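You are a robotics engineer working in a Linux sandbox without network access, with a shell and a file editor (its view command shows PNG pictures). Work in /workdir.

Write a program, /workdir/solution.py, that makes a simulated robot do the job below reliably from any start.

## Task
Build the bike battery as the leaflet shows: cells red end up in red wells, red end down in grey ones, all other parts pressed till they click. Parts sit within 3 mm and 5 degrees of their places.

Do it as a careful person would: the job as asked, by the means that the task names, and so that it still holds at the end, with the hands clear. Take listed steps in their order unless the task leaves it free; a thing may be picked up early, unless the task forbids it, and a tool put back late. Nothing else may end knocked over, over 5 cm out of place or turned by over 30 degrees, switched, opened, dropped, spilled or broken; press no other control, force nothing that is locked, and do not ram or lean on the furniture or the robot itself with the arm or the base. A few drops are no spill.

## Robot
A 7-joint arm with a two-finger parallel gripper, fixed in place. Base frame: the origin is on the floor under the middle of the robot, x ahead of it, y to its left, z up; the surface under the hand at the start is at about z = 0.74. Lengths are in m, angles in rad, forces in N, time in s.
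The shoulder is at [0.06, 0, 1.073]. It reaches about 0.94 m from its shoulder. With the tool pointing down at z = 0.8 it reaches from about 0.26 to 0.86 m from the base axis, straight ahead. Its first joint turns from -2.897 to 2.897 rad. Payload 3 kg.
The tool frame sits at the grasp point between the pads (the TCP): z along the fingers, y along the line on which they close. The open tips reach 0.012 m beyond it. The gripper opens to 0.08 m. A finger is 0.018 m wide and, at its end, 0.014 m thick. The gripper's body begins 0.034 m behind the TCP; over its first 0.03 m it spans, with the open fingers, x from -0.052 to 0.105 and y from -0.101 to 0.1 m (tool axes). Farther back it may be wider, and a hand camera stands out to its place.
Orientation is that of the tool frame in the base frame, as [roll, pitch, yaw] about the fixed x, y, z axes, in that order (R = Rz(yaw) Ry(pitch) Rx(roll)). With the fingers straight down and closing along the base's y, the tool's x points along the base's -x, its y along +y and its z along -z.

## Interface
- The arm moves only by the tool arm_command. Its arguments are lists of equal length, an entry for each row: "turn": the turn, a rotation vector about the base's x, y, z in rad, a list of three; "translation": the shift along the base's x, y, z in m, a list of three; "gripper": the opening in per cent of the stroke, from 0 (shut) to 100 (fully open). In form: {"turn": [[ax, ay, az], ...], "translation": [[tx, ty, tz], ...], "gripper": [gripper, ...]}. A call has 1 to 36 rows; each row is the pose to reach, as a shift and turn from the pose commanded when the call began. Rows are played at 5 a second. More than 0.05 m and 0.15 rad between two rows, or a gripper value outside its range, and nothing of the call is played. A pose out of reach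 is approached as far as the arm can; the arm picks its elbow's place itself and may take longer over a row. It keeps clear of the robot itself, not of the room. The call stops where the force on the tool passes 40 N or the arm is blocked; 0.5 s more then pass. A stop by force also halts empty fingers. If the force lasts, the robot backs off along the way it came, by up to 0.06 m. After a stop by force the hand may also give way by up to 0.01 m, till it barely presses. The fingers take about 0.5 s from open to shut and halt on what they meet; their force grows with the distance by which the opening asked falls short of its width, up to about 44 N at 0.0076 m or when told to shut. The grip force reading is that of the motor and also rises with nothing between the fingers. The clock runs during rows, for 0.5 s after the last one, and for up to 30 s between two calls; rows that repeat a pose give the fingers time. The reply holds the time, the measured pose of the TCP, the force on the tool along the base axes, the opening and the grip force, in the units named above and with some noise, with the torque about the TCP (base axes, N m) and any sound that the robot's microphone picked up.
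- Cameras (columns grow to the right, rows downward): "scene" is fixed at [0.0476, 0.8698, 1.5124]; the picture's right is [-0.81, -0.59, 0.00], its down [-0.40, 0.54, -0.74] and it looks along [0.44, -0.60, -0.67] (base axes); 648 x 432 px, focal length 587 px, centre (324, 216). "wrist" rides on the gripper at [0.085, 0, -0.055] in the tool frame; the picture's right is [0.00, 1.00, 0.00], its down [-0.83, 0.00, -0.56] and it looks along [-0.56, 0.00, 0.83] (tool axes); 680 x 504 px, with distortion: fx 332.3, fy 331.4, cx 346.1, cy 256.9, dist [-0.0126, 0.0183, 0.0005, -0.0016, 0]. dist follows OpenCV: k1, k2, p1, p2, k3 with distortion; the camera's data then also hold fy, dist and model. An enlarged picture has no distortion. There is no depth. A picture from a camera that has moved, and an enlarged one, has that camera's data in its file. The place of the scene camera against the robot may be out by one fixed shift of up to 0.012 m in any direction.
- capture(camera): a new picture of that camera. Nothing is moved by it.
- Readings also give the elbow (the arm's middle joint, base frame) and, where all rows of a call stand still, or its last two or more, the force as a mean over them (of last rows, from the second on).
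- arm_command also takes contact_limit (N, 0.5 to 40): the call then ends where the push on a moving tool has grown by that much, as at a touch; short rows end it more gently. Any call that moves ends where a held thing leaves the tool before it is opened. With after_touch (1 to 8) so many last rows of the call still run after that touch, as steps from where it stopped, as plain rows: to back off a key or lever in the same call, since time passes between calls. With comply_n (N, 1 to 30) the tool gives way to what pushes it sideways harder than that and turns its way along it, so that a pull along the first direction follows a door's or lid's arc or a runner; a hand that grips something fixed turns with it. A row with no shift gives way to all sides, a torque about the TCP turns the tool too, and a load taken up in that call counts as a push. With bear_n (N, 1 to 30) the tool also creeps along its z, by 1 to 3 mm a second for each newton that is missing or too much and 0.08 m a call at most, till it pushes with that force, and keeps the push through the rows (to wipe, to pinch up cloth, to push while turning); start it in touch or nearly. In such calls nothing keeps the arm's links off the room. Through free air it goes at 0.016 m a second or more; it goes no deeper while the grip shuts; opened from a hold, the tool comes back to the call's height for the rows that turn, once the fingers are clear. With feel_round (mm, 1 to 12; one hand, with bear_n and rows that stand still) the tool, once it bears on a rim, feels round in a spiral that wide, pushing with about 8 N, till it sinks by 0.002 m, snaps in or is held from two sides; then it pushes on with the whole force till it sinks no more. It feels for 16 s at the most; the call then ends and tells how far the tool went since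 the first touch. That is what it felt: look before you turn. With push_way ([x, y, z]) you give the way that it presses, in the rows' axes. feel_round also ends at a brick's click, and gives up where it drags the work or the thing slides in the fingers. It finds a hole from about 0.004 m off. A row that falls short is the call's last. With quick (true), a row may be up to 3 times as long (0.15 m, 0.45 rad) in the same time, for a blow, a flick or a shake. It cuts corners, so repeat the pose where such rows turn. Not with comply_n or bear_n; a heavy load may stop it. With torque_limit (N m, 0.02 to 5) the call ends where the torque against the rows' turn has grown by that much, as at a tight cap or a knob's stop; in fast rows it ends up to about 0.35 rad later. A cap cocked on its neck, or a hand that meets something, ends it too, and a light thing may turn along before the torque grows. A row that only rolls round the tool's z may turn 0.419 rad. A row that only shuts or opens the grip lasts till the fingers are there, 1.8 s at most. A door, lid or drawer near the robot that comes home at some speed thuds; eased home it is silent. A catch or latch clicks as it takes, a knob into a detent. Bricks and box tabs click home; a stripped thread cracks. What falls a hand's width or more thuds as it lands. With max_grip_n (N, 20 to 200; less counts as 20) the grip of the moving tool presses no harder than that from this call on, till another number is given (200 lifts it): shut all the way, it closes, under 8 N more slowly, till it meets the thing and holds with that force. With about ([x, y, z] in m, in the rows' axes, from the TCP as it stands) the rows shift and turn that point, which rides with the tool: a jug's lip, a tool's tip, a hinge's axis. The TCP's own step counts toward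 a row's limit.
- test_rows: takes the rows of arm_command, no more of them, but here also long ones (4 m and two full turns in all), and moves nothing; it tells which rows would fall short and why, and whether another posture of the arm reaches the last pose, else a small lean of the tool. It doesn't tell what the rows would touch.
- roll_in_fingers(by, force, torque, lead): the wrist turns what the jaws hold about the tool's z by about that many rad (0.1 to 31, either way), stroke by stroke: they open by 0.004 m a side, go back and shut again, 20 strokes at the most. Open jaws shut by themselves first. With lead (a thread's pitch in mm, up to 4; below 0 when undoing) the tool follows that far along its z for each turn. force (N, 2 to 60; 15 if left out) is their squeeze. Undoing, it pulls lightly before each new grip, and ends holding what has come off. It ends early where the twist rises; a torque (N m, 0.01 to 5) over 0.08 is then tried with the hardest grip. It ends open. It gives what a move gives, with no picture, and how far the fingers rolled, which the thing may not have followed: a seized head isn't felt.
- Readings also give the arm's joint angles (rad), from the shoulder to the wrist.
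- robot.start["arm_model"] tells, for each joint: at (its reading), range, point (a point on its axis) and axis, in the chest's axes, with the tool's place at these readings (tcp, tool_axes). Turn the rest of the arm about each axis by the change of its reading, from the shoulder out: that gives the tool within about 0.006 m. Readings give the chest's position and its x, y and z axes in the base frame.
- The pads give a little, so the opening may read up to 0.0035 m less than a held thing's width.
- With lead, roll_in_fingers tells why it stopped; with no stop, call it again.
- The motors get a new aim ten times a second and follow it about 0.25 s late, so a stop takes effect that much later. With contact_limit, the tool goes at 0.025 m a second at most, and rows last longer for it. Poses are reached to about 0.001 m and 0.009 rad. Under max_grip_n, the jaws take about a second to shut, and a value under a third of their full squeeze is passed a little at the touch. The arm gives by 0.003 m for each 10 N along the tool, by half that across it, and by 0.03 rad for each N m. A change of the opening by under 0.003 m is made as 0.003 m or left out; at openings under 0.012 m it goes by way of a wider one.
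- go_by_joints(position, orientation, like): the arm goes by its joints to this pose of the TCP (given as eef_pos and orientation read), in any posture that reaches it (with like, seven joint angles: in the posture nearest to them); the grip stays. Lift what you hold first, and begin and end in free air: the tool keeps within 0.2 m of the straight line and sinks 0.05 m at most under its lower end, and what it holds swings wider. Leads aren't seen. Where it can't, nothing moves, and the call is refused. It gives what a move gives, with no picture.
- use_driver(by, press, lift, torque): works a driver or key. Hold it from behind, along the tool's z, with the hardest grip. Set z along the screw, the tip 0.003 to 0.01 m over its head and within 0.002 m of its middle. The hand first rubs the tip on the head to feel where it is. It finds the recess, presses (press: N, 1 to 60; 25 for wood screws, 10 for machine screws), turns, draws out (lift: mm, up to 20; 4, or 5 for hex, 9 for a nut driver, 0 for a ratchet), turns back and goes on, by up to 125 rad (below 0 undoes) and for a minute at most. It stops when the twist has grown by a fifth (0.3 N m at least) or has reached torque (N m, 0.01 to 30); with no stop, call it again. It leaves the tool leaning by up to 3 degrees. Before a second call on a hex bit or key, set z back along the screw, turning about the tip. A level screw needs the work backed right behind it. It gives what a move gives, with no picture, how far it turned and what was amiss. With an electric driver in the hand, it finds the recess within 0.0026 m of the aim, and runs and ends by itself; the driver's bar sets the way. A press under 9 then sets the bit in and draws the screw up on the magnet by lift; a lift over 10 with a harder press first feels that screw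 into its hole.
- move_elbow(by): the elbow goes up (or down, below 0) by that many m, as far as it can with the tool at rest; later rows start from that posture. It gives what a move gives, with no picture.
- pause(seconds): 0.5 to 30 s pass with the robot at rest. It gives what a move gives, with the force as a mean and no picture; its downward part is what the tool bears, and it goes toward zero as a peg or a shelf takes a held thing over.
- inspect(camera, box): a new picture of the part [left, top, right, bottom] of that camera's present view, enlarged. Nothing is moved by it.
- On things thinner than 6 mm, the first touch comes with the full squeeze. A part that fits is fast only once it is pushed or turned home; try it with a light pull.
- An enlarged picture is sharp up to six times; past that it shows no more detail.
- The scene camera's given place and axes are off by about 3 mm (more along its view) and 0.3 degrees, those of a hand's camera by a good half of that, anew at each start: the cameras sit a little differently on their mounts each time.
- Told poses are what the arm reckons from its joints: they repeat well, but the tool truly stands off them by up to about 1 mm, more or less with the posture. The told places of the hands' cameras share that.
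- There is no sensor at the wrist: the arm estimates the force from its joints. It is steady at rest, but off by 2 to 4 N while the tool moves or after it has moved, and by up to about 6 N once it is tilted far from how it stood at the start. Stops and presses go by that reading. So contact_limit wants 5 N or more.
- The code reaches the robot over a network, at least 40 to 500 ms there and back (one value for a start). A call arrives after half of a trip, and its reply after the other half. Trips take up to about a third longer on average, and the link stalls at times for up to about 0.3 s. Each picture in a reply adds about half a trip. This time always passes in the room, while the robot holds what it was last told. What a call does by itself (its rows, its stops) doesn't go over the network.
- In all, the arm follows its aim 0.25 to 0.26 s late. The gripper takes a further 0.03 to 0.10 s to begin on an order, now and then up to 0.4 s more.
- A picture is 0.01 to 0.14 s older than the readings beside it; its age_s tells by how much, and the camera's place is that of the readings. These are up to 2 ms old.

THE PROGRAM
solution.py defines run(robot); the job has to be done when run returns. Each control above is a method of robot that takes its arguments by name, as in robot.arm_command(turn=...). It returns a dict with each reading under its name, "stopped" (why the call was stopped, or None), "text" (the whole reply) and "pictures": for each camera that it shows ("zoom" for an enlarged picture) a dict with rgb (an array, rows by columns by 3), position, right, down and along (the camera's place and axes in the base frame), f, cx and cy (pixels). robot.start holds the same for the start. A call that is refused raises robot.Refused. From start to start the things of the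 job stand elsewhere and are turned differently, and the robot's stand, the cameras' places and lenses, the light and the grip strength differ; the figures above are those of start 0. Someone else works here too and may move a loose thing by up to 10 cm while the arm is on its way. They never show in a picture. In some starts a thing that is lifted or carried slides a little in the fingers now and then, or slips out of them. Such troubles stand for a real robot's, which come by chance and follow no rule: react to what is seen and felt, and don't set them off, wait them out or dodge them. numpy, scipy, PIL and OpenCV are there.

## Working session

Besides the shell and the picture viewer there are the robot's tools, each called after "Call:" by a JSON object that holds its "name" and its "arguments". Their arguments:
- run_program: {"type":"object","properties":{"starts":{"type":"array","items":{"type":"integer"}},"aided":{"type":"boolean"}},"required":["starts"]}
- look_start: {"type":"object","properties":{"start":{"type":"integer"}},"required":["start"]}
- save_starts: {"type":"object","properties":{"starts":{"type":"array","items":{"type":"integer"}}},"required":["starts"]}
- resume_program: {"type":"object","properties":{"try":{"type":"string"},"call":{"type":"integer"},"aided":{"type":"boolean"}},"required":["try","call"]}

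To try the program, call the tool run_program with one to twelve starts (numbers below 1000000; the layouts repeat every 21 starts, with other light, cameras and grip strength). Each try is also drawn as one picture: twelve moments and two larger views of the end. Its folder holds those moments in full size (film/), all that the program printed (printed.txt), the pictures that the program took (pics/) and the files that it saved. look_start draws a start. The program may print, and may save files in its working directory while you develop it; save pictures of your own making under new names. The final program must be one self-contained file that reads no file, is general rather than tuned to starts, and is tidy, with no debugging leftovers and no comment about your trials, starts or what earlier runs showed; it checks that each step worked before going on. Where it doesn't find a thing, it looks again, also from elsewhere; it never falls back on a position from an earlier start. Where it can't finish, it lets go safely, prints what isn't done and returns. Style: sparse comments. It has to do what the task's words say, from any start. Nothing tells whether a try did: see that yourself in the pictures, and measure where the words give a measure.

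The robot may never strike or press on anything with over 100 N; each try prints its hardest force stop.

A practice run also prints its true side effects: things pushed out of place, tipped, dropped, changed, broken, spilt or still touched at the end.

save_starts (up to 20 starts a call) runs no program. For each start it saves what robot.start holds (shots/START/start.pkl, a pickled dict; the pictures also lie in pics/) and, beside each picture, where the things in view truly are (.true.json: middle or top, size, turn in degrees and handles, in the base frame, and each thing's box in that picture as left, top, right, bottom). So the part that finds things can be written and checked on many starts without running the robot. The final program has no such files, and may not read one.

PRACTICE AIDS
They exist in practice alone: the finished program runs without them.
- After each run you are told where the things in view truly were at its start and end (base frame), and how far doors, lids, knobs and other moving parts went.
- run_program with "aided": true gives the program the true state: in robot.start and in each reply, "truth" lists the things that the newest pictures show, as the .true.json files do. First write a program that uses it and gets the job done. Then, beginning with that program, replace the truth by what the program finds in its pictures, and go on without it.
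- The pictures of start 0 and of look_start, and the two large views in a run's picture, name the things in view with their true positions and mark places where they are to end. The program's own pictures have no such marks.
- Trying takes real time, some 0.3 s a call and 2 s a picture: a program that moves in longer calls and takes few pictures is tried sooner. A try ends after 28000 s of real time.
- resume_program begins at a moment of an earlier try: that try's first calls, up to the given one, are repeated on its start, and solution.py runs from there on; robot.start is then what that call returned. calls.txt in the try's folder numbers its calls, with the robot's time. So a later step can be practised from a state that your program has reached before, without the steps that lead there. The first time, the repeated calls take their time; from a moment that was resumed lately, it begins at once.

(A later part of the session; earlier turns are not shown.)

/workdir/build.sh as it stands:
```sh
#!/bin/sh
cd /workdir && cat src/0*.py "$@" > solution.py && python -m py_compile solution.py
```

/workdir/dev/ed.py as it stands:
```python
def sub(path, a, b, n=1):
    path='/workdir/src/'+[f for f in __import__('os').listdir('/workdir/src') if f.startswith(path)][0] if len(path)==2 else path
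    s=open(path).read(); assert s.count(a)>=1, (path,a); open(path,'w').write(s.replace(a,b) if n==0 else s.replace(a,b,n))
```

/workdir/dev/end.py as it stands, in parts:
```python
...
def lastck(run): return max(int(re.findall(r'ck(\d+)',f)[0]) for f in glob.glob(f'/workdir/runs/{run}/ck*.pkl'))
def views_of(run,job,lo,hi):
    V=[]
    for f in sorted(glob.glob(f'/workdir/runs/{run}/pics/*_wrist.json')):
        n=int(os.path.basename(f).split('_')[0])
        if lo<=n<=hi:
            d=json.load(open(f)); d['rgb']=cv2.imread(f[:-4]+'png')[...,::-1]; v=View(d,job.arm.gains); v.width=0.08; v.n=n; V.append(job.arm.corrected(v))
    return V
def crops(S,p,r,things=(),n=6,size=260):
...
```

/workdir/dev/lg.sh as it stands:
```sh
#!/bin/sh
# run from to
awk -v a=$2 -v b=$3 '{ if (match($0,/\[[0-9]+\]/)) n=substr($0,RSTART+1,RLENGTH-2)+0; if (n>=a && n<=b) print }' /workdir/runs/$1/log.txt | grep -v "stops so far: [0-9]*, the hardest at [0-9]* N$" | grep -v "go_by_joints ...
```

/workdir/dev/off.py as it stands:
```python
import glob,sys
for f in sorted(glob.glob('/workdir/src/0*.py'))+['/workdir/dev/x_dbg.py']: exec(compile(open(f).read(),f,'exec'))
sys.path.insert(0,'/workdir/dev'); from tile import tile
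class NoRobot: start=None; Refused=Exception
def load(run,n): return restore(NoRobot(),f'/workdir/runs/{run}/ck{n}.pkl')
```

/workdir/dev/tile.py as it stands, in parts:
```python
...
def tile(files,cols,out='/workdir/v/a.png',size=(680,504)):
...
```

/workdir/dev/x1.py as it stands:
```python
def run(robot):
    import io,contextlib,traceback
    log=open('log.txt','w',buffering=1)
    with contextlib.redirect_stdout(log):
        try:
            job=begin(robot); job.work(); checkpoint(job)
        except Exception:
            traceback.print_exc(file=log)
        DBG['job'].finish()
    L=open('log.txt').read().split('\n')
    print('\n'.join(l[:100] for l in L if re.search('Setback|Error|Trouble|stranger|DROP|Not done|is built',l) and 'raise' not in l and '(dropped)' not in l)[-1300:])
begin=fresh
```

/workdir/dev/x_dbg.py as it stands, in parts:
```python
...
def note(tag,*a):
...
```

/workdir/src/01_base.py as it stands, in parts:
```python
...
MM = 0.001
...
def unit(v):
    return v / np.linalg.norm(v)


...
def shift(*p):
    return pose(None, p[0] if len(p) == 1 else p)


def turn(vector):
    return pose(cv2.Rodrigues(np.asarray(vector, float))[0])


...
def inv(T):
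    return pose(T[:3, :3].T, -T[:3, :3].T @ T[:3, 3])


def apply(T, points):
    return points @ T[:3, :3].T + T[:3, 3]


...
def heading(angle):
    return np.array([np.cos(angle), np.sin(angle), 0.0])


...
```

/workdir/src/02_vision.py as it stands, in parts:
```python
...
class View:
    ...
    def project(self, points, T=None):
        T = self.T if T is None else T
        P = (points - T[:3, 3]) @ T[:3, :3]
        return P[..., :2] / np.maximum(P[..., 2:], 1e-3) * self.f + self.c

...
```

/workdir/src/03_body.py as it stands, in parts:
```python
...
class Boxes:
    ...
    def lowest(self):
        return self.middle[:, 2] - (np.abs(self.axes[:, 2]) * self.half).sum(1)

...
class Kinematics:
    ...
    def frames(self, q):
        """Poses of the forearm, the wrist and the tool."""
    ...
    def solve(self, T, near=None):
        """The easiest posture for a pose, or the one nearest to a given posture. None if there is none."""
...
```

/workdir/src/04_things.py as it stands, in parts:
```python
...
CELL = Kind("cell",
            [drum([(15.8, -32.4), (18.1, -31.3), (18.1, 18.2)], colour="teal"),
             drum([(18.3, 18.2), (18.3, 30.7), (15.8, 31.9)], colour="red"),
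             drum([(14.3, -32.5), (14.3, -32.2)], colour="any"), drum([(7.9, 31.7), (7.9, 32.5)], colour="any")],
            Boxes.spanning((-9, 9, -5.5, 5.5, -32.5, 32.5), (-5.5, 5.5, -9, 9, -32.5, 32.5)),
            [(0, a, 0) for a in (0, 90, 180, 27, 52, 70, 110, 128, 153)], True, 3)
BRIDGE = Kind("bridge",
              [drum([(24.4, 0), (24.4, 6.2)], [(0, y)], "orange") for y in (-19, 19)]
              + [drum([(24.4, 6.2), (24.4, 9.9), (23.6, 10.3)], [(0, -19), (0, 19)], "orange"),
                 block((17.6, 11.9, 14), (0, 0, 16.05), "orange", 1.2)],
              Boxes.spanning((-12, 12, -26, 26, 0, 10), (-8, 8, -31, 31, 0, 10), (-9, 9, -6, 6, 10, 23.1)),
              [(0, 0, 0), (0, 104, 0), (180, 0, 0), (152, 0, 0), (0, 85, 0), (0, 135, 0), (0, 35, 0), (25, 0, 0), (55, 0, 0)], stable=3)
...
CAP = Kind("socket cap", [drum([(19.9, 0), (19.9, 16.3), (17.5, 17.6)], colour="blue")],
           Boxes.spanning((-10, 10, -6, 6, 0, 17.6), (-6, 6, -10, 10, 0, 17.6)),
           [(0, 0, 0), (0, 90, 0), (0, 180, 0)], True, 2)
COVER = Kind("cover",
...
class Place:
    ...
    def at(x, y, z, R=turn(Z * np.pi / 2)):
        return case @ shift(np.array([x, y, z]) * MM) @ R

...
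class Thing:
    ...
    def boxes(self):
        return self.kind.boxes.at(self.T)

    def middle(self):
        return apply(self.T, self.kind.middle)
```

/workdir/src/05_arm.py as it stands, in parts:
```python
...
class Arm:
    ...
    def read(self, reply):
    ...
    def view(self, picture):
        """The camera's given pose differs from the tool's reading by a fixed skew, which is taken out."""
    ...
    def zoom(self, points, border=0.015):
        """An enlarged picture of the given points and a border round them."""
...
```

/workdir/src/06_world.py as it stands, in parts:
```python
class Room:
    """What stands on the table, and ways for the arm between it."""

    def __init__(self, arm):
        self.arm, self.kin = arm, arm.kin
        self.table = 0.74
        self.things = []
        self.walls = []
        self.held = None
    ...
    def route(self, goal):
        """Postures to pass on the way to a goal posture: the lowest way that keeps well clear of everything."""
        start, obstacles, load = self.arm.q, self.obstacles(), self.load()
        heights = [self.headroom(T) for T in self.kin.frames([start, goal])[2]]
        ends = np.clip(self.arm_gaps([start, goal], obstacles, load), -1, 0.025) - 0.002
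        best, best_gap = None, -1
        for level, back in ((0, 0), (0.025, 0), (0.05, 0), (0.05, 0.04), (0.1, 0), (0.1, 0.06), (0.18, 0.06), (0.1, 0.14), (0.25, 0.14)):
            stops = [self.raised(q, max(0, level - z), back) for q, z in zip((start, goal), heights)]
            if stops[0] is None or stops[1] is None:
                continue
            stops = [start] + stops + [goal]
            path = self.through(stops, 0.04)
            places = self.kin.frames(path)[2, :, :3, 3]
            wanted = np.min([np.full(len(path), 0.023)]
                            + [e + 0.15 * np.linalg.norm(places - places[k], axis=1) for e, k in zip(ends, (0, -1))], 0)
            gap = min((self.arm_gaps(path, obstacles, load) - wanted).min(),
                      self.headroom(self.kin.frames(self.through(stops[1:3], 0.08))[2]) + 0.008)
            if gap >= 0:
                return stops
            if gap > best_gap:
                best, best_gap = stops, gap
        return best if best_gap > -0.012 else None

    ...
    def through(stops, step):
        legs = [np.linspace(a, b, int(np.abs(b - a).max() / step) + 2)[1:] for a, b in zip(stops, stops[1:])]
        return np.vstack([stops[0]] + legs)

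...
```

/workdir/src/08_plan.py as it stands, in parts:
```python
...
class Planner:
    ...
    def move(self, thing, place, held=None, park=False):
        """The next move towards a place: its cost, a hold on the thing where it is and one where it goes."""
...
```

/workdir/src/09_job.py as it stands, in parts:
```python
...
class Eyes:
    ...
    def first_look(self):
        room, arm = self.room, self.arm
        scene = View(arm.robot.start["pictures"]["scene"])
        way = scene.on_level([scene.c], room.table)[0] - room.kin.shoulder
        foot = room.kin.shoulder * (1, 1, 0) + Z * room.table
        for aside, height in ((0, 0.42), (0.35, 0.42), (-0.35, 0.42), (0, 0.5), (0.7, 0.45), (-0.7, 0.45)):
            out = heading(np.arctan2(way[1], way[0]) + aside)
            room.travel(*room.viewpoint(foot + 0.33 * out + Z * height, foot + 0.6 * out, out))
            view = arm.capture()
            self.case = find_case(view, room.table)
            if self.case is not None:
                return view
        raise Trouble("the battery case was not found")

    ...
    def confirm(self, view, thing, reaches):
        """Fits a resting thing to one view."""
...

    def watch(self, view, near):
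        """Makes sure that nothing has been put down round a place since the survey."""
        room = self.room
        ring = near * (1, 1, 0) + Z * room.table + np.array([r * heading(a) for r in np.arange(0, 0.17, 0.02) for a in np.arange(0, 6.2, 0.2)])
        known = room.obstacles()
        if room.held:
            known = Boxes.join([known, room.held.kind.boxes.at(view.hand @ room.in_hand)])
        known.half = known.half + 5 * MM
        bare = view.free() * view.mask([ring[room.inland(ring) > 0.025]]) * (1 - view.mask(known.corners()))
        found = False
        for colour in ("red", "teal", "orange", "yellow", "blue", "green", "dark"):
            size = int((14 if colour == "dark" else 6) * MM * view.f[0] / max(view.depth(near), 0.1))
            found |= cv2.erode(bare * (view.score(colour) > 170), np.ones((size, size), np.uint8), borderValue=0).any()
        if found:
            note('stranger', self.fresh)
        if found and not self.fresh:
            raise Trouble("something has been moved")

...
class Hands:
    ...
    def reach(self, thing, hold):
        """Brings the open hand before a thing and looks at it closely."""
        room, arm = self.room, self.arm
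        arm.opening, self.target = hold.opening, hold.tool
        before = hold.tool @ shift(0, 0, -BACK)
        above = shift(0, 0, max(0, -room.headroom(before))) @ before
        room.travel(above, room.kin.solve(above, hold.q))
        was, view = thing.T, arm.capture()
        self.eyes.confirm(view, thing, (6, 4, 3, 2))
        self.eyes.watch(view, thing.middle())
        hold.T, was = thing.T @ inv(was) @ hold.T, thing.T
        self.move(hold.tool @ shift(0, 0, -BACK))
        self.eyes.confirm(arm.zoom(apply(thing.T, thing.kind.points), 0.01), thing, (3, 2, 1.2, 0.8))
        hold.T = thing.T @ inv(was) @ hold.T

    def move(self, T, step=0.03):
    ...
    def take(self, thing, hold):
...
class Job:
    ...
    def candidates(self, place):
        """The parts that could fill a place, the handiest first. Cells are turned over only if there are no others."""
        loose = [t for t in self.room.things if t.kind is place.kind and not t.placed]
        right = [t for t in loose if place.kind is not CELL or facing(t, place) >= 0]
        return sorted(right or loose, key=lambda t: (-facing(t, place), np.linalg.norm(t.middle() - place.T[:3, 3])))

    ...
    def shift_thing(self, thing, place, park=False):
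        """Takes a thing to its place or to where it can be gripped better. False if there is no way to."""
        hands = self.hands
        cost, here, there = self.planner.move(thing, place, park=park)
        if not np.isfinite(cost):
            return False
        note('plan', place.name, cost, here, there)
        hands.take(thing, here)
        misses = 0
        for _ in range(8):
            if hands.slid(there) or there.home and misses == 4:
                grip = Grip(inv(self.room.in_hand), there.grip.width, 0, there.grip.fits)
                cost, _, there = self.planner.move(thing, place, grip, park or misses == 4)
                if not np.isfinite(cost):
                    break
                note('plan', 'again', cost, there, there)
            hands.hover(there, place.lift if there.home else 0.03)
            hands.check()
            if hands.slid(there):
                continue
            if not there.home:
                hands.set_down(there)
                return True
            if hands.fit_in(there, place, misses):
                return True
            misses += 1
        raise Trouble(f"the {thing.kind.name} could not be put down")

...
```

```bash
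cd /workdir && export OMP_NUM_THREADS=1 OPENBLAS_NUM_THREADS=1 && dev/lg.sh 020_start12 0 1000 150 | grep -v "hand moved\|inspect\|capture" | head -70; ls runs/020_start12/pics | grep png | tr '\n' ' '; ls runs/020_start12/*.pkl
```

```text
[431] t=0 PLAN the socket cap 16.4 w20 t23o8>t41o8 home=False from [ 189.26 -207.21   17.6 ]
  [433] wide socket cap moved [-1.19 -1.12 -0.12  0.    0.    0.  ] share 1.00 like 1.00
  [435] close socket cap moved [ 0.24  0.28 -0.15  0.    0.    0.  ] share 0.94 like 1.00
  [437] down [ 0.38 -1.07 -1.12 -0.38  0.01 -0.17]
  [440] grip 15.6 15.5
    [446] {'contact_limit': 5} at [  42.18 -412.17   20.49] F [-4.4  1.9 -2.2] w 15.6 | stopped in row 8: touch
DROP hop [  42.07 -412.17    9.76] [ 1.  0. -0.]
[466] t=795 PLAN the socket cap 8.7 w20 t23o8>t35o8 home=False from [  49.7 -407.8    9.8]
  [468] wide socket cap moved [ 4.44 -7.28 -0.03 -0.    0.    0.81] share 1.00 like 0.99
  [470] close socket cap moved [-0.12 -0.54  0.14 -0.   -0.   -0.05] share 1.00 like 1.00
  [472] down [ 0.12  0.11 -0.01  0.06 -0.05 -0.23]
  [473] grip 15.8 15.8
    [480] {'contact_limit': 5} at [-110.42 -411.2    17.49] F [-1.2  0.3 -3.6] w 15.8 | stopped in row 9: touch
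DROP hop [-108.35 -412.34    8.79] [-0. -0.  1.]
[499] t=883 PLAN the socket cap 16.4 w20 t22o8>t41o8 home=False from [-108.33 -412.32   17.59]
  [501] wide socket cap moved [ 0.62 -0.4  -0.03  0.    0.    0.  ] share 1.00 like 0.93
  [503] close socket cap moved [ 0.07  0.07 -0.07  0.    0.    0.  ] share 0.99 like 1.00
  [505] down [-0.3  -0.1   0.61  0.04 -0.29  0.26]
  [508] grip 15.6 15.8
    [515] {'contact_limit': 5} at [-107.5  -561.5    18.49] F [-3.2  2.5 -0.8] w 15.6 | stopped in row 9: touch
[517] t=944 PLAN the socket cap 8.6 w20 t23o8>t35o8 home=False from [-100.4  -557.41    9.71]
  [520] wide socket cap moved [-4.37  8.08  0.01 -0.   -0.    1.59] share 1.00 like 1.00
  [522] close socket cap moved [-0.32 -0.06  0.16 -0.   -0.    0.35] share 0.97 like 1.00
  [524] down [ 0.19 -0.22  0.07 -0.08 -0.03 -0.27]
  [525] grip 15.6 15.5
    [531] {'contact_limit': 5} at [-110.82 -410.8    17.99] F [-2.1  1.  -1.7] w 15.6 | stopped in row 8: touch
[533] t=999 PLAN the socket cap 1.2 w20 t23o8>t23o8 home=True from [-108.48 -411.95    0.19]
  [535] wide socket cap moved [ 0.1   0.08 -0.01  0.    0.    0.  ] share 1.00 like 1.00
  [537] close socket cap moved [-0.11  0.14  0.    0.    0.    0.  ] share 1.00 like 1.00
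  [539] down [ 0.17 -0.29 -0.55 -0.08 -0.01  0.11]
  [542] grip 15.8 16.0
  [547] case [-0.13 -0.57  0.24  0.    0.    0.02] share 0.89
    [551] {'contact_limit': 7} at [ 0.15 91.88 39.49] F [-4.5  0.3  0.7] w 19.0 | stopped in row 5: touch
  [551] touch [ 0.32 -0.69  8.1  -0.17 -0.44 -0.12] [-4.5  0.3  0.7]
    [552] {'bear_n': 10, 'feel_round': 4, 'push_way': [0, 0, -1]} at [-0.05 92.48 33.39] F [-4.   0.8  3.6] w 19.0 | the tool went since the first tou
    [553] {'contact_limit': 7} at [ 0.15 92.58 33.49] F [-2.5  0.4 -0.2] w 19.0 | stopped in row 2: touch
  [553] felt [ 0.32  0.01  2.1  -0.29 -0.44 -0.  ] [-2.5  0.4 -0.2]
  [554] press [ 0.1  0.  -0.2] [-3.64 -0.28  4.92] 0
  [555] press [ 0.2  0.1 -0.3] [-5.24 -1.18 10.21] 0
  [556] press [ 0.2  0.1 -0.4] [-5.21 -1.45 16.13] 0
    [557] {} at [ 0.05 92.68 31.99] F [-6.  -3.5 19.7] w 19.0 | heard: snap
  [557] press [-0.1  0.1 -1.5] [-6.29 -3.5  19.25] 1
  [558] seated [ 0.22  0.11  0.7  -0.29 -0.49 -0.09] [-1.9 -1.1 -1.4]
The battery is built.
480_wrist.png 482_zoom.png 489_zoom.png 491_zoom.png 497_wrist.png 499_wrist.png 502_wrist.png 504_wrist.png 508_wrist.png 510_wrist.png 512_wrist.png 514_wrist.png 517_wrist.png 519_zoom.png 524_zoom.png 527_zoom.png 533_wrist.png 535_wrist.png 537_wrist.png 539_wrist.png 542_wrist.png 545_wrist.png 547_wrist.png 549_wrist.png 551_wrist.png 554_zoom.png 561_zoom.png 564_zoom.png 572_wrist.png 574_zoom.png 579_zoom.png 581_zoom.png 587_wrist.png 589_zoom.png 596_zoom.png 598_zoom.png 599_wrist.png runs/020_start12/ck466.pkl
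runs/020_start12/ck499.pkl
runs/020_start12/ck517.pkl
runs/020_start12/ck533.pkl
runs/020_start12/ck560.pkl
runs/020_start12/fits.pkl
```

```bash
cd /workdir && export OMP_NUM_THREADS=1 OPENBLAS_NUM_THREADS=1 && cat > dev/c2.py <<'E'
exec(open('/workdir/dev/end.py').read().split("if __name__")[0])
run='020_start12'; ims=[]
for ck,lo,hi,d in ((466,497,514,(4.3,-7.8,0)),(499,533,549,(0,0,0))):
    job=load(run,ck); t=[t for t in job.room.things if t.kind is CAP][0]
    ims+=crops(views_of(run,job,lo,hi),t.middle()+np.array(d)*MM,0.025,[],n=6,size=250)
for n in (482,489,519,524,554,561,574,579,589,596):
    ims.append(cv2.imread(f'/workdir/runs/{run}/pics/{n}_zoom.png')[:,88:592])
tile(ims,6,size=(250,250))
E
python dev/c2.py
```

```text
(no output)
```

View /workdir/v/a.png

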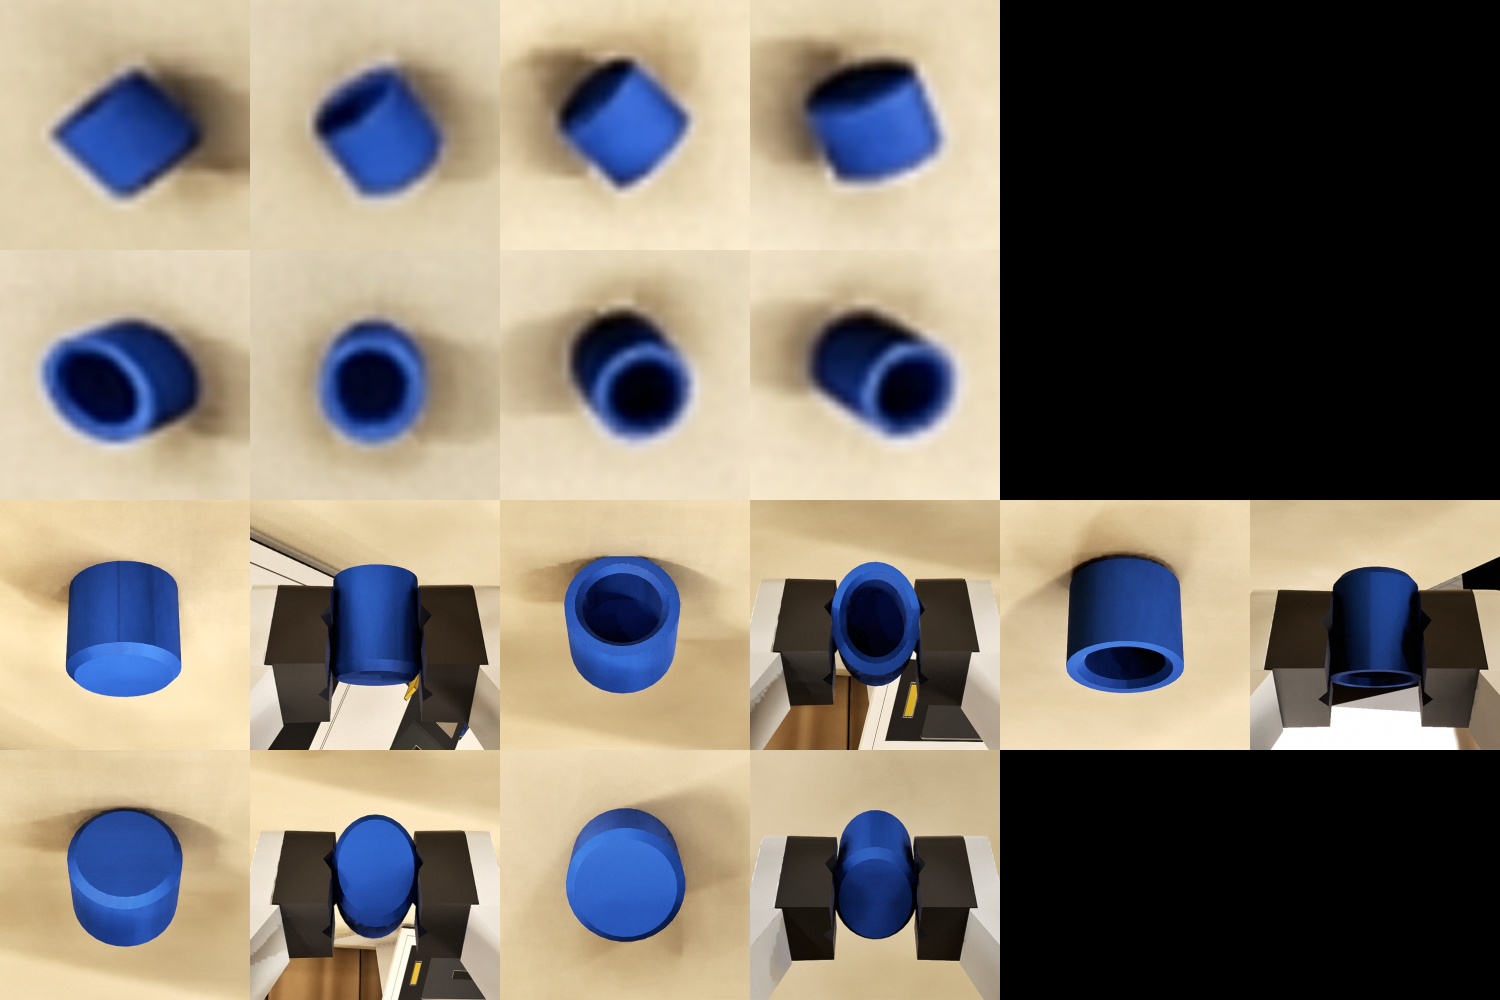

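```bash
cd /workdir && export OMP_NUM_THREADS=1 OPENBLAS_NUM_THREADS=1 && cat > /tmp/e.py <<'E'
exec(open('/workdir/dev/ed.py').read())
sub('04','[(0, 0, 0), (0, 90, 0), (0, 180, 0)], True, 2)','[(0, 0, 0), (0, 90, 0)], True, 2)')
sub('09','''    def watch(self, view, near):''','''    def turned_over(self, view, cap):
        """Tells the cap's open end by its dark hole, and corrects the record if it has the ends mixed up."""
        eye = unit(apply(inv(cap.T), view.T[:3, 3]) - CAP.middle)
        circle, end = np.array([heading(a) for a in np.arange(0, 6.2, 0.2)]), CAP.middle * (1 + np.sign(eye[2]))
        inner, ring = (np.median(view.at(view.project(apply(cap.T, end + r * MM * circle)))[:, 2]) for r in (3.5, 8.3))
        wrong = abs(eye[2]) > 0.25 and (inner < 0.8 * ring) == (eye[2] > 0)
        note('hole', round(eye[2], 2), round(inner / ring, 2), wrong)
        if wrong:
            cap.T = cap.T @ shift(2 * CAP.middle) @ turn(X * np.pi)
        return wrong

    def watch(self, view, near):''')
sub('09','''        self.eyes.confirm(arm.zoom(apply(thing.T, thing.kind.points), 0.01), thing, (3, 2, 1.2, 0.8))
        hold.T = thing.T @ inv(was) @ hold.T
''','''        view = arm.zoom(apply(thing.T, thing.kind.points), 0.01)
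        self.eyes.confirm(view, thing, (3, 2, 1.2, 0.8))
        hold.T = thing.T @ inv(was) @ hold.T
        return view
''')
sub('09','''        room, arm = self.room, self.arm
        self.reach(thing, hold)
        tool = hold.tool
''','''        room, arm, tool = self.room, self.arm, hold.tool
''')
sub('09','''        hands.take(thing, here)
''','''        view = hands.reach(thing, here)
        if thing.kind is CAP and self.eyes.turned_over(view, thing):
            return True
        hands.take(thing, here)
''')
E
python /tmp/e.py; grep -n "socket" runs/019_start18/log.txt | head -8 | cut -c1-150
cat > dev/r3.py <<'E'
exec(open('/workdir/dev/off.py').read())
# carry heights of all moves of a run
for run in sys.argv[1:]:
  cks=sorted(int(re.findall(r'ck(\d+)',f)[0]) for f in glob.glob(f'/workdir/runs/{run}/ck*.pkl')); out=[]
  for c in cks:
    job=load(run,c); r=job.room; todo=[p for p in job.places if p.thing is None]
    if not todo or not job.candidates(todo[0]): continue
    pl=todo[0]; t=job.candidates(pl)[0]
    if t.kind in (CELL,BRIDGE) and c%3: continue
    cost,here,there=job.planner.move(t,pl)
    if not np.isfinite(cost): continue
    job.arm.q=r.kin.solve(shift(0,0,0.045)@here.tool,here.q); r.held=t; r.in_hand=inv(here.grip.T); job.arm.width=here.grip.width
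    above=shift(0,0,pl.lift if there.home else 0.03)@there.tool
    stops=r.route(r.kin.solve(above,there.q))
    P=r.kin.frames(r.through(stops,0.04))[2]
    out.append(f'{t.kind.name[-4:]}:{(t.kind.boxes.at(P@r.in_hand).lowest().max()-r.table)/MM:.0f}')
  print(run,*out,flush=True)
E
(python dev/r3.py 019_start18 018_start12 018_start13 > /tmp/a.txt 2>&1 & python dev/r3.py 018_start14 018_start15 018_start7 > /tmp/b.txt 2>&1; wait); cat /tmp/a.txt /tmp/b.txt
```

```text
291:[596] t=946 PLAN the socket cap 1.2 w20 t23o8>t23o8 home=True from [  -8.83 -335.06    0.  ]
292:  [598] wide socket cap moved [ 0.89  0.35 -0.03  0.    0.    0.  ] share 1.00 like 1.00
293:  [600] close socket cap moved [-0.33  0.11 -0.06  0.    0.    0.  ] share 1.00 like 1.00
298:DROP socket cap [ -49. -246.  340.]
300:DROP found socket cap [ 219. -527.   10.] tilt 90 level True 0.98
301:Setback: no way was found to put the socket cap in its place.
303:Setback: no way was found to put the socket cap in its place.
304:Setback: no way was found to put the socket cap in its place.
019_start18 cell:116 cell:116 cell:116 cell:118 idge:125 idge:150 oard:92 oard:92 fuse:155 fuse:94 fuse:155  cap:190  cap:118  cap:118  cap:118  cap:118  cap:119  cap:118
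018_start12 cell:99 cell:93 cell:118 cell:93 idge:129 oard:92 fuse:140  cap:140 over:208 over:268 over:219
018_start13 cell:140 cell:117 idge:126 idge:125 oard:92 fuse:155  cap:190 over:268 over:218
018_start14 cell:91 cell:141 cell:90 cell:115 cell:116 cell:117 idge:126 oard:92 fuse:120 fuse:159  cap:190  cap:190 over:108 over:268 over:219
018_start15 cell:90 cell:91 oard:92 fuse:155  cap:191 over:289 over:268 over:219
018_start7 cell:144 cell:116 idge:125 oard:90 fuse:203  cap:224 over:219
```

```bash
cd /workdir && export OMP_NUM_THREADS=1 OPENBLAS_NUM_THREADS=1 && cat > /tmp/e.py <<'E'
exec(open('/workdir/dev/ed.py').read())
sub('06','''        for level, back in ((0, 0), (0.025, 0), (0.05, 0), (0.05, 0.04), (0.1, 0), (0.1, 0.06), (0.18, 0.06), (0.1, 0.14), (0.25, 0.14)):''','''        for level, back in LEVELS:''')
sub('06','''class Room:''','''LEVELS = [(0, 0), (0.025, 0), (0.05, 0), (0.05, 0.04), (0.075, 0), (0.075, 0.05), (0.1, 0), (0.1, 0.06), (0.135, 0), (0.135, 0.06),
          (0.18, 0.06), (0.1, 0.14), (0.25, 0.14)]


class Room:''')
E
python /tmp/e.py; ls runs/019_start18/ck6*; python dev/p6.py 019.18; python - <<'E'
exec(open('/workdir/dev/end.py').read().split("if __name__")[0])
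job=load('019_start18',lastck('019_start18'))
print([ (t.middle(),np.linalg.norm((t.middle()-job.room.kin.shoulder)[:2])) for t in job.room.things if t.kind is CAP])
E
```

```text
runs/019_start18/ck627.pkl
runs/019_start18/ck647.pkl
runs/019_start18/ck666.pkl
runs/019_start18/ck686.pkl
{'cell': 130, 'bridge': 612, 'control board': 390, 'fuse': 466, 'socket cap': 284, 'cover': 128}
[725] t=0 PLAN socket cap 11.7 w20 t27o8>t35o8 home=False from [ 226.37 -532.85    9.95]
      tipped 32
      -> [-132.57 -562.03    8.8 ] [0. 0. 1.]
[725] t=0 PLAN socket cap 3.1 w20 t45o8>t45o8 home=True from [-132.57 -562.03    0.  ]
[725] t=0 PLAN cover 9.7 w3 t35o8>t35o8 home=False from [215.12 270.42  36.3 ]
      -> [ -57.51 -437.07   36.3 ] [1. 0. 0.]
[725] t=0 PLAN cover 4.4 w70 t45o5>t45o5 home=False from [ -30.99 -391.18   36.3 ]
      -> [ -82.52 -462.06   53.  ] [0. 0. 1.]
[725] t=0 PLAN cover 0.0 w12 t0o8>t0o8 home=True from [ -82.52 -462.06    0.  ]
019.18 74s
[(array([ 0.81, -0.43,  0.75]), np.float64(0.8656347720731836))]
```

```bash
cd /workdir && ./build.sh dev/x_dbg.py dev/x1.py
```

```text
(no output)
```

Call:
{"name": "run_program", "arguments": {"starts": [16,17,18,19,21,22,23,24,25,26,27,28]}}

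```text
start 16: the program ran to its end; ended at 1244 s after 608 calls; force stops 1, the hardest at 48 N; side effects: none; picture: runs/021_start16/film.png
truly, at the start (base frame, m): battery cell middle [0.478, 0.526, 0.772], turned 159.0 degrees; battery cell middle [0.767, 0.448, 0.772], turned 31.0 degrees; battery cell middle [0.559, 0.471, 0.776], turned -19.0 degrees; battery cell middle [0.607, 0.468, 0.776], turned 18.0 degrees; battery cell middle [0.497, 0.375, 0.772], turned 16.0 degrees; battery cell middle [0.604, 0.42, 0.776], turned 92.0 degrees; battery cell middle [0.553, 0.375, 0.776], turned 129.0 degrees; battery cell middle [0.601, 0.372, 0.776], turned 166.0 degrees; battery cell middle [0.421, 0.077, 0.772], turned 138.0 degrees; battery cell middle [0.598, 0.325, 0.776], turned -120.0 degrees; cell bridge middle [0.39, 0.009, 0.751], turned -147.0 degrees; cell bridge middle [0.536, -0.198, 0.751], turned -110.0 degrees; cell bridge middle [0.724, -0.304, 0.751], turned 63.0 degrees; cell bridge middle [0.416, -0.248, 0.751], turned -10.0 degrees; cell bridge middle [0.528, -0.279, 0.751], turned 173.0 degrees; control board middle [0.648, -0.122, 0.776], turned -90.0 degrees
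truly, at the end (base frame, m): plug-in fuse middle [0.54, -0.023, 0.772], turned -90.0 degrees; socket cap middle [0.54, 0.183, 0.763], turned -21.0 degrees; battery hood middle [0.54, 0.08, 0.808], turned -90.0 degrees; battery base middle [0.54, 0.08, 0.762], turned -90.0 degrees; parts holder middle [0.648, -0.152, 0.751], turned -90.0 degrees; cell holder middle [0.58, 0.422, 0.752], turned -93.0 degrees; leaflet middle [0.91, 0.153, 0.873], turned -85.0 degrees
Setback: the bridge was not gripped.
Setback: the fuse slipped out of the fingers.
The battery is built.

start 17: the program ran to its end; ended at 1199 s after 626 calls; force stops 0; side effects: none; picture: runs/021_start17/film.png
truly, at the start (base frame, m): battery cell middle [0.458, 0.506, 0.772], turned -173.0 degrees; battery cell middle [0.735, 0.586, 0.772], turned 175.0 degrees; battery cell middle [0.576, 0.478, 0.776], turned -16.0 degrees; battery cell middle [0.624, 0.478, 0.776], turned 21.0 degrees; battery cell middle [0.519, 0.389, 0.772], turned -162.0 degrees; battery cell middle [0.624, 0.43, 0.776], turned 95.0 degrees; battery cell middle [0.576, 0.382, 0.776], turned 132.0 degrees; battery cell middle [0.624, 0.382, 0.776], turned 169.0 degrees; battery cell middle [0.607, 0.301, 0.766], turned 6.0 degrees; battery cell middle [0.624, 0.334, 0.776], turned -117.0 degrees; cell bridge middle [0.668, -0.203, 0.751], turned -150.0 degrees; cell bridge middle [0.807, -0.196, 0.751], turned -59.0 degrees; cell bridge middle [0.624, -0.11, 0.751], turned -66.0 degrees; cell bridge middle [0.466, -0.102, 0.751], turned -128.0 degrees; cell bridge middle [0.487, -0.185, 0.751], turned -153.0 degrees; control board middle [0.736, -0.065, 0.776], turned -94.0 degrees
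truly, at the end (base frame, m): socket cap middle [0.589, 0.233, 0.763], turned 170.0 degrees; battery hood middle [0.59, 0.13, 0.808], turned -90.0 degrees; battery base middle [0.59, 0.13, 0.762], turned -90.0 degrees; cell holder middle [0.6, 0.43, 0.752], turned -90.0 degrees; leaflet middle [0.931, 0.216, 0.873], turned -91.0 degrees
Setback: the arm was stopped on its way (stopped in row 6: the held thing left the tool; the command
Setback: the arm was stopped on its way (stopped in row 16: the held thing left the tool; the comman
The battery is built.

start 18: the program did not end by itself; ended at 628 s after 414 calls; force stops 0; side effects: none; picture: runs/021_start18/film.png
truly, at the start (base frame, m): battery cell middle [0.483, 0.552, 0.772], turned 83.0 degrees; battery cell middle [0.613, 0.53, 0.772], turned 132.0 degrees; battery cell middle [0.559, 0.417, 0.776], turned -18.0 degrees; battery cell middle [0.607, 0.415, 0.776], turned 19.0 degrees; battery cell middle [0.486, 0.328, 0.772], turned -23.0 degrees; battery cell middle [0.605, 0.367, 0.776], turned 93.0 degrees; battery cell middle [0.555, 0.321, 0.776], turned 130.0 degrees; battery cell middle [0.603, 0.319, 0.776], turned 167.0 degrees; battery cell middle [0.431, 0.066, 0.772], turned -164.0 degrees; battery cell middle [0.602, 0.271, 0.776], turned -119.0 degrees; cell bridge middle [0.545, -0.339, 0.751], turned -77.0 degrees; cell bridge middle [0.543, -0.149, 0.751], turned 33.0 degrees; cell bridge middle [0.467, -0.024, 0.751], turned 163.0 degrees; cell bridge middle [0.756, -0.002, 0.751], turned -66.0 degrees; cell bridge middle [0.794, -0.131, 0.751], turned 12.0 degrees; control board middle [0.693, -0.14, 0.776], turned -110.0 degrees
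truly, at the end (base frame, m): battery cell middle [0.571, 0.144, 0.786], turned -69.0 degrees; battery cell middle [0.57, 0.119, 0.786], turned -118.0 degrees; battery cell middle [0.608, 0.145, 0.786], turned -46.0 degrees; battery cell middle [0.608, 0.092, 0.786], turned 36.0 degrees; battery cell middle [0.609, 0.067, 0.786], turned 83.0 degrees; battery cell middle [0.571, 0.04, 0.786], turned 46.0 degrees; battery cell middle [0.608, 0.04, 0.786], turned -55.0 degrees; cell bridge middle [0.589, 0.144, 0.825], turned 90.0 degrees; cell bridge middle [0.589, 0.092, 0.825], turned 90.0 degrees; cell bridge middle [0.589, 0.04, 0.825], turned 90.0 degrees; cell bridge middle [0.589, 0.066, 0.825], turned 90.0 degrees; cell bridge middle [0.589, 0.118, 0.825], turned 90.0 degrees; control board middle [0.589, 0.013, 0.782], turned -90.0 degrees; plug-in fuse middle [0.589, -0.023, 0.773], turned -90.0 degrees; battery hood middle [0.824, 0.413, 0.776], turned 160.0 degrees; parts holder middle [0.683, -0.169, 0.751], turned -110.0 degrees

start 19: the simulator could not run this start; take another

start 21: the simulator could not run this start; take another

start 22: the program ran to its end; ended at 850 s after 517 calls; force stops 0; side effects: none; picture: runs/021_start22/film.png
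truly, at the start (base frame, m): battery cell middle [0.553, 0.6, 0.772], turned 93.0 degrees; battery cell middle [0.63, 0.611, 0.772], turned -87.0 degrees; battery cell middle [0.536, 0.471, 0.776], turned -17.0 degrees; battery cell middle [0.584, 0.47, 0.776], turned 20.0 degrees; battery cell middle [0.387, 0.344, 0.772], turned 96.0 degrees; battery cell middle [0.583, 0.422, 0.776], turned 94.0 degrees; battery cell middle [0.534, 0.375, 0.776], turned 131.0 degrees; battery cell middle [0.582, 0.374, 0.776], turned 168.0 degrees; battery cell middle [0.46, 0.17, 0.772], turned 175.0 degrees; battery cell middle [0.581, 0.326, 0.776], turned -118.0 degrees; cell bridge middle [0.72, 0.078, 0.751], turned 128.0 degrees; cell bridge middle [0.755, -0.134, 0.751], turned 165.0 degrees; cell bridge middle [0.415, 0.036, 0.751], turned -98.0 degrees; cell bridge middle [0.441, -0.196, 0.751], turned -176.0 degrees; cell bridge middle [0.475, -0.331, 0.751], turned 19.0 degrees; control board middle [0.582, -0.126, 0.776], turned -117.0 degrees
truly, at the end (base frame, m): plug-in fuse middle [0.539, 0.027, 0.773], turned -90.0 degrees; socket cap middle [0.54, 0.233, 0.763], turned 136.0 degrees; battery hood middle [0.54, 0.13, 0.808], turned -90.0 degrees; battery base middle [0.54, 0.13, 0.762], turned -90.0 degrees; parts holder middle [0.569, -0.153, 0.751], turned -117.0 degrees; leaflet middle [0.868, 0.126, 0.873], turned -91.0 degrees; cell holder middle [0.559, 0.423, 0.752], turned -91.0 degrees
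The battery is built.

start 23: the program ran to its end; ended at 930 s after 502 calls; force stops 0; side effects: none; picture: runs/021_start23/film.png
truly, at the start (base frame, m): battery cell middle [0.719, 0.233, 0.772], turned 35.0 degrees; battery cell middle [0.851, 0.054, 0.772], turned -84.0 degrees; battery cell middle [0.674, 0.114, 0.776], turned -62.0 degrees; battery cell middle [0.708, 0.08, 0.776], turned -25.0 degrees; battery cell middle [0.64, 0.081, 0.776], turned 12.0 degrees; battery cell middle [0.673, 0.046, 0.776], turned 49.0 degrees; battery cell middle [0.606, 0.047, 0.776], turned 86.0 degrees; battery cell middle [0.639, 0.013, 0.776], turned 123.0 degrees; battery cell middle [0.39, -0.153, 0.772], turned 144.0 degrees; battery cell middle [0.605, -0.021, 0.776], turned -163.0 degrees; cell bridge middle [0.467, -0.614, 0.751], turned -163.0 degrees; cell bridge middle [0.254, -0.285, 0.751], turned 49.0 degrees; cell bridge middle [0.3, -0.476, 0.751], turned 89.0 degrees; cell bridge middle [0.217, -0.584, 0.751], turned 7.0 degrees; cell bridge middle [0.172, -0.367, 0.751], turned -29.0 degrees; control board middle [0.528, -0.395, 0.776], turned -149.0 degrees
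truly, at the end (base frame, m): plug-in fuse middle [0.436, -0.257, 0.772], turned -136.0 degrees; battery hood middle [0.509, -0.183, 0.808], turned -135.0 degrees; battery base middle [0.509, -0.183, 0.762], turned -135.0 degrees; parts holder middle [0.502, -0.41, 0.751], turned -149.0 degrees; cell holder middle [0.657, 0.063, 0.752], turned -136.0 degrees; leaflet middle [0.707, -0.488, 0.873], turned -133.0 degrees
The battery is built.

start 24: the simulator could not run this start; take another

start 25: the simulator could not run this start; take another

start 26: the program ran to its end; ended at 1338 s after 677 calls; force stops 0; side effects: ebike hood on the floor; picture: runs/021_start26/film.png
truly, at the start (base frame, m): battery cell middle [0.446, 0.547, 0.772], turned 69.0 degrees; battery cell middle [0.635, 0.474, 0.772], turned -84.0 degrees; battery cell middle [0.526, 0.428, 0.776], turned -16.0 degrees; battery cell middle [0.574, 0.428, 0.776], turned 21.0 degrees; battery cell middle [0.404, 0.311, 0.772], turned -70.0 degrees; battery cell middle [0.574, 0.38, 0.776], turned 95.0 degrees; battery cell middle [0.526, 0.332, 0.776], turned 132.0 degrees; battery cell middle [0.574, 0.332, 0.776], turned 169.0 degrees; battery cell middle [0.665, 0.139, 0.772], turned 41.0 degrees; battery cell middle [0.574, 0.284, 0.776], turned -117.0 degrees; cell bridge middle [0.439, -0.167, 0.751], turned 137.0 degrees; cell bridge middle [0.633, 0.015, 0.751], turned -101.0 degrees; cell bridge middle [0.405, 0.035, 0.751], turned 60.0 degrees; cell bridge middle [0.453, -0.367, 0.751], turned 153.0 degrees; cell bridge middle [0.604, -0.348, 0.751], turned 3.0 degrees; control board middle [0.664, -0.088, 0.776], turned -83.0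 degrees
truly, at the end (base frame, m): battery cell middle [0.522, 0.144, 0.786], turned 75.0 degrees; battery cell middle [0.521, 0.118, 0.786], turned 82.0 degrees; battery cell middle [0.521, 0.092, 0.786], turned 133.0 degrees; battery cell middle [0.521, 0.066, 0.786], turned 24.0 degrees; battery cell middle [0.559, 0.065, 0.786], turned 35.0 degrees; battery cell middle [0.521, 0.04, 0.786], turned 28.0 degrees; battery cell middle [0.559, 0.04, 0.786], turned -137.0 degrees; cell bridge middle [0.54, 0.092, 0.825], turned -91.0 degrees; cell bridge middle [0.54, 0.04, 0.825], turned -91.0 degrees; cell bridge middle [0.54, 0.066, 0.825], turned 89.0 degrees; cell bridge middle [0.54, 0.144, 0.825], turned -90.0 degrees; cell bridge middle [0.54, 0.118, 0.825], turned 90.0 degrees; control board middle [0.54, 0.013, 0.782], turned 89.0 degrees; plug-in fuse middle [0.539, -0.023, 0.772], turned -89.0 degrees; battery hood middle [0.211, -0.421, 0.037], turned 85.0 degrees; cell holder middle [0.55, 0.38, 0.752], turned -90.0 degrees
Setback: the arm was stopped on its way (stopped in row 14: the held thing left the tool; the comman
Setback: the cover was not gripped.
Setback: the cover was not gripped.
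Setback: the cover was not gripped.
Setback: the cover was not gripped.
Setback: the cover was not gripped.
Setback: the cover was not gripped.
<run_path>.Trouble: the cover could not be put in its place
Not done: the cover.

start 27: the simulator could not run this start; take another

start 28: the program ran to its end; ended at 895 s after 528 calls; force stops 0; side effects: none; picture: runs/021_start28/film.png
truly, at the start (base frame, m): battery cell middle [0.499, 0.689, 0.772], turned 45.0 degrees; battery cell middle [0.547, 0.634, 0.772], turned 175.0 degrees; battery cell middle [0.572, 0.519, 0.776], turned -17.0 degrees; battery cell middle [0.62, 0.518, 0.776], turned 20.0 degrees; battery cell middle [0.521, 0.494, 0.772], turned -2.0 degrees; battery cell middle [0.619, 0.471, 0.776], turned 94.0 degrees; battery cell middle [0.57, 0.423, 0.776], turned 131.0 degrees; battery cell middle [0.618, 0.423, 0.776], turned 168.0 degrees; battery cell middle [0.513, 0.151, 0.772], turned 129.0 degrees; battery cell middle [0.617, 0.375, 0.776], turned -118.0 degrees; cell bridge middle [0.459, -0.004, 0.751], turned -17.0 degrees; cell bridge middle [0.767, 0.167, 0.751], turned 86.0 degrees; cell bridge middle [0.625, -0.17, 0.751], turned 10.0 degrees; cell bridge middle [0.794, -0.054, 0.751], turned -152.0 degrees; cell bridge middle [0.469, -0.272, 0.751], turned -87.0 degrees; control board middle [0.587, -0.008, 0.776], turned -92.0 degrees
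truly, at the end (base frame, m): plug-in fuse middle [0.591, 0.078, 0.772], turned -90.0 degrees; battery hood middle [0.59, 0.181, 0.808], turned -90.0 degrees; battery base middle [0.59, 0.181, 0.762], turned -90.0 degrees; parts holder middle [0.586, -0.038, 0.751], turned -92.0 degrees; cell holder middle [0.595, 0.471, 0.752], turned -91.0 degrees; leaflet middle [0.961, 0.253, 0.873], turned -82.0 degrees
Setback: the arm was stopped on its way (stopped in row 7: the held thing left the tool; the command
The battery is built.
```

```bash
cd /workdir; free -m; df -h /workdir /tmp | cat; ls -d runs/021*; du -sh runs; tail -5 runs/021_start18/log.txt | cut -c1-200; cat runs/021_start18/printed.txt | tail; tail -3 runs/021_start18/calls.txt | cut -c1-300; ls runs/021_start19 2>/dev/null | head -20; cat /sys/fs/cgroup/memory.max /sys/fs/cgroup/memory.events 2>/dev/null; dmesg 2>/dev/null | tail -5
```

```text
               total        used        free      shared  buff/cache   available
Mem:            3984         357        3465          13         391        3627
Swap:              0           0           0
Filesystem      Size  Used Avail Use% Mounted on
/dev/vda        252G  5.8G   76G   8% /
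/dev/vda        252G  5.8G   76G   8% /
runs/021_start16
runs/021_start17
runs/021_start18
runs/021_start19
runs/021_start21
runs/021_start22
runs/021_start23
runs/021_start24
runs/021_start25
runs/021_start26
runs/021_start27
runs/021_start28
4.3G	runs
  [409] touch [ 0.33  0.19  7.62 -0.33  0.11  0.2 ] [-0.3  1.5  1.8]
    [410] arm_command {'bear_n': 10, 'feel_round': 4, 'push_way': [0, 0, -1]} at [  -1.01 -125.45   45.16] F [-0.8  0.9  2.9] w 28.2 | the tool went since the first touch: [-0.0017, -0.0006, -0.0051] 
    [411] arm_command {'contact_limit': 7} at [  -1.01 -125.45   45.16] F [-0.8  0.9  3.1] w 28.2 | stopped in row 2: touch row's line, as far along as the tool got
  [411] felt [-1.07 -0.51  0.12  1.65 -1.36  0.48] [-0.8  0.9  3.1]
  [412] seated [-1.07 -0.51  0.12  1.65 -1.36  0.48] [-0.74  1.03  3.02]
412 624.5 s arm_command
413 626.0 s arm_command
414 627.6 s arm_command
ck37.pkl
log.txt
pics
printed.txt
solution.py
```

```bash
cd /workdir && awk '/PLAN the cover/{f=1} f' runs/021_start26/log.txt | grep -v "inspect\|capture\|go_by_joints {} at.*| $" | cut -c1-200 | head -50
```

```text
[454] t=728 PLAN the cover 9.9 w3 t35o8>t35o8 home=False from [217.09 244.19  36.3 ]
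  [456] wide cover moved [-0.12 -0.51  0.06 -0.    0.   -0.22] share 1.00 like 0.84
  [458] close cover moved [ 0.17 -0.05  0.19  0.   -0.    0.05] share 1.00 like 0.91
  [460] down [ 0.11 -0.41 -0.25 -0.06  0.03 -0.09]
  [462] grip 3.0 42.2
  [464] hand moved [-0.23  0.04  0.46 -0.29 -0.21  0.03] share 1.00 like 0.56
  [468] hand moved [-0.46 -0.01  0.54 -0.21 -0.43  0.05] share 1.00 like 0.93
    [470] arm_command {'contact_limit': 5} at [ -10.31 -608.05   36.4 ] F [-1.4 -0.7  1.9] w 3.0 | stopped in row 9: touch row's line, as far along as the tool got
[472] t=780 PLAN the cover 4.4 w70 t45o5>t45o5 home=False from [ -54.82 -539.05   36.3 ]
  [475] wide cover moved [-0.24 -0.34  0.   -0.    0.    0.07] share 0.90 like 0.91
  [477] close cover moved [ 0.01 -0.13  0.08  0.    0.    0.08] share 0.91 like 0.92
  [479] down [-0.36  0.37  0.17  0.05  0.04  0.05]
  [482] grip 69.9 41.7
  [484] hand moved [-0.38 -0.04  0.54 -0.01 -0.42 -0.12] share 0.82 like 0.94
    [485] arm_command {} at [ -34.72 -429.51  220.4 ] F [ 0.4  1.5 -0.7] w 0.0 | heard: thud, thud stopped in row 14: the held thing left the tool; the commanded pose is now the measured one
Setback: the arm was stopped on its way (stopped in row 14: the held thing left the tool; the commanded pose is now the measured one).
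[523] t=923 PLAN the cover 0.0 w12 t0o8>t0o8 home=True from [-244.69  497.24    0.  ]
  [525] wide cover moved [0. 0. 0. 0. 0. 0.] share 0.00 like 0.92
  [527] close cover moved [0. 0. 0. 0. 0. 0.] share 0.00 like 0.83
  [529] down [ 0.07  0.49 -0.    0.12 -0.09  0.22]
  [531] grip 0.0 29.7
Setback: the cover was not gripped.
[552] t=1001 PLAN the cover 0.0 w12 t0o8>t0o8 home=True from [-245.13  251.49    0.  ]
  [554] wide cover moved [ 1.51 -0.73  0.01  0.    0.   -4.14] share 0.03 like 0.90
  [556] close cover moved [-1.58 -1.78  0.04  0.    0.    4.39] share 0.17 like 0.92
  [558] down [ 0.2   0.05 -0.15  0.   -0.09  0.09]
  [559] grip 0.0 31.8
Setback: the cover was not gripped.
[579] t=1075 PLAN the cover 0.0 w12 t6o8>t0o8 home=True from [-252.04  514.21   -6.86]
  [581] wide cover moved [ 1.56 -1.18 -0.29  0.92  1.33 -0.31] share 0.08 like 0.95
  [583] close cover moved [0. 0. 0. 0. 0. 0.] share 0.00 like 0.95
  [585] down [ 0.15 -0.32 -0.28 -0.28  0.05 -0.25]
  [588] grip 0.0 32.1
Setback: the cover was not gripped.
[609] t=1154 PLAN the cover 0.1 w12 t0o8>t0o8 home=True from [-245.22  236.43    0.  ]
  [611] wide cover moved [ 3.57 -4.11  0.04  0.    0.    0.18] share 0.05 like 0.90
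  [613] close cover moved [0. 0. 0. 0. 0. 0.] share 0.00 like 0.90
  [615] down [-0.18 -0.09  0.16 -0.11  0.02 -0.15]
  [616] grip 0.0 32.4
Setback: the cover was not gripped.
[637] t=1224 PLAN the cover 0.0 w12 t0o8>t0o8 home=True from [-245.24  522.22    0.  ]
  [639] wide cover moved [ 1.2   1.73  0.02  0.    0.   -4.51] share 0.04 like 0.93
  [641] close cover moved [-1.84 -1.28  0.03  0.    0.    4.65] share 0.20 like 0.92
  [643] down [-0.4  -0.03  0.14 -0.11  0.21 -0.13]
  [646] grip 0.0 32.6
Setback: the cover was not gripped.
[667] t=1299 PLAN the cover 0.1 w12 t0o8>t0o8 home=True from [-245.18  502.22    0.  ]
  [669] wide cover moved [ 0.53 -3.94 -0.    0.    0.   -0.98] share 0.03 like 0.94
  [671] close cover moved [ 0.96 -3.1   0.01  0.    0.    2.83] share 0.02 like 0.91
  [673] down [-0.02  0.26  0.08  0.12 -0.2  -0.1 ]
```

```bash
cd /workdir && export OMP_NUM_THREADS=1 OPENBLAS_NUM_THREADS=1; sed -i "s/021_start22/021_start16/" dev/m1.py; python dev/m1.py
```

```text
py 12 MB now; peak 12
import 86 MB now; peak 86
views 125 MB now; peak 124
survey 353 MB now; peak 353
a cell, red end up 364 MB now; peak 364
a bridge 367 MB now; peak 367
the fuse 366 MB now; peak 367
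the cover 366 MB now; peak 367
```

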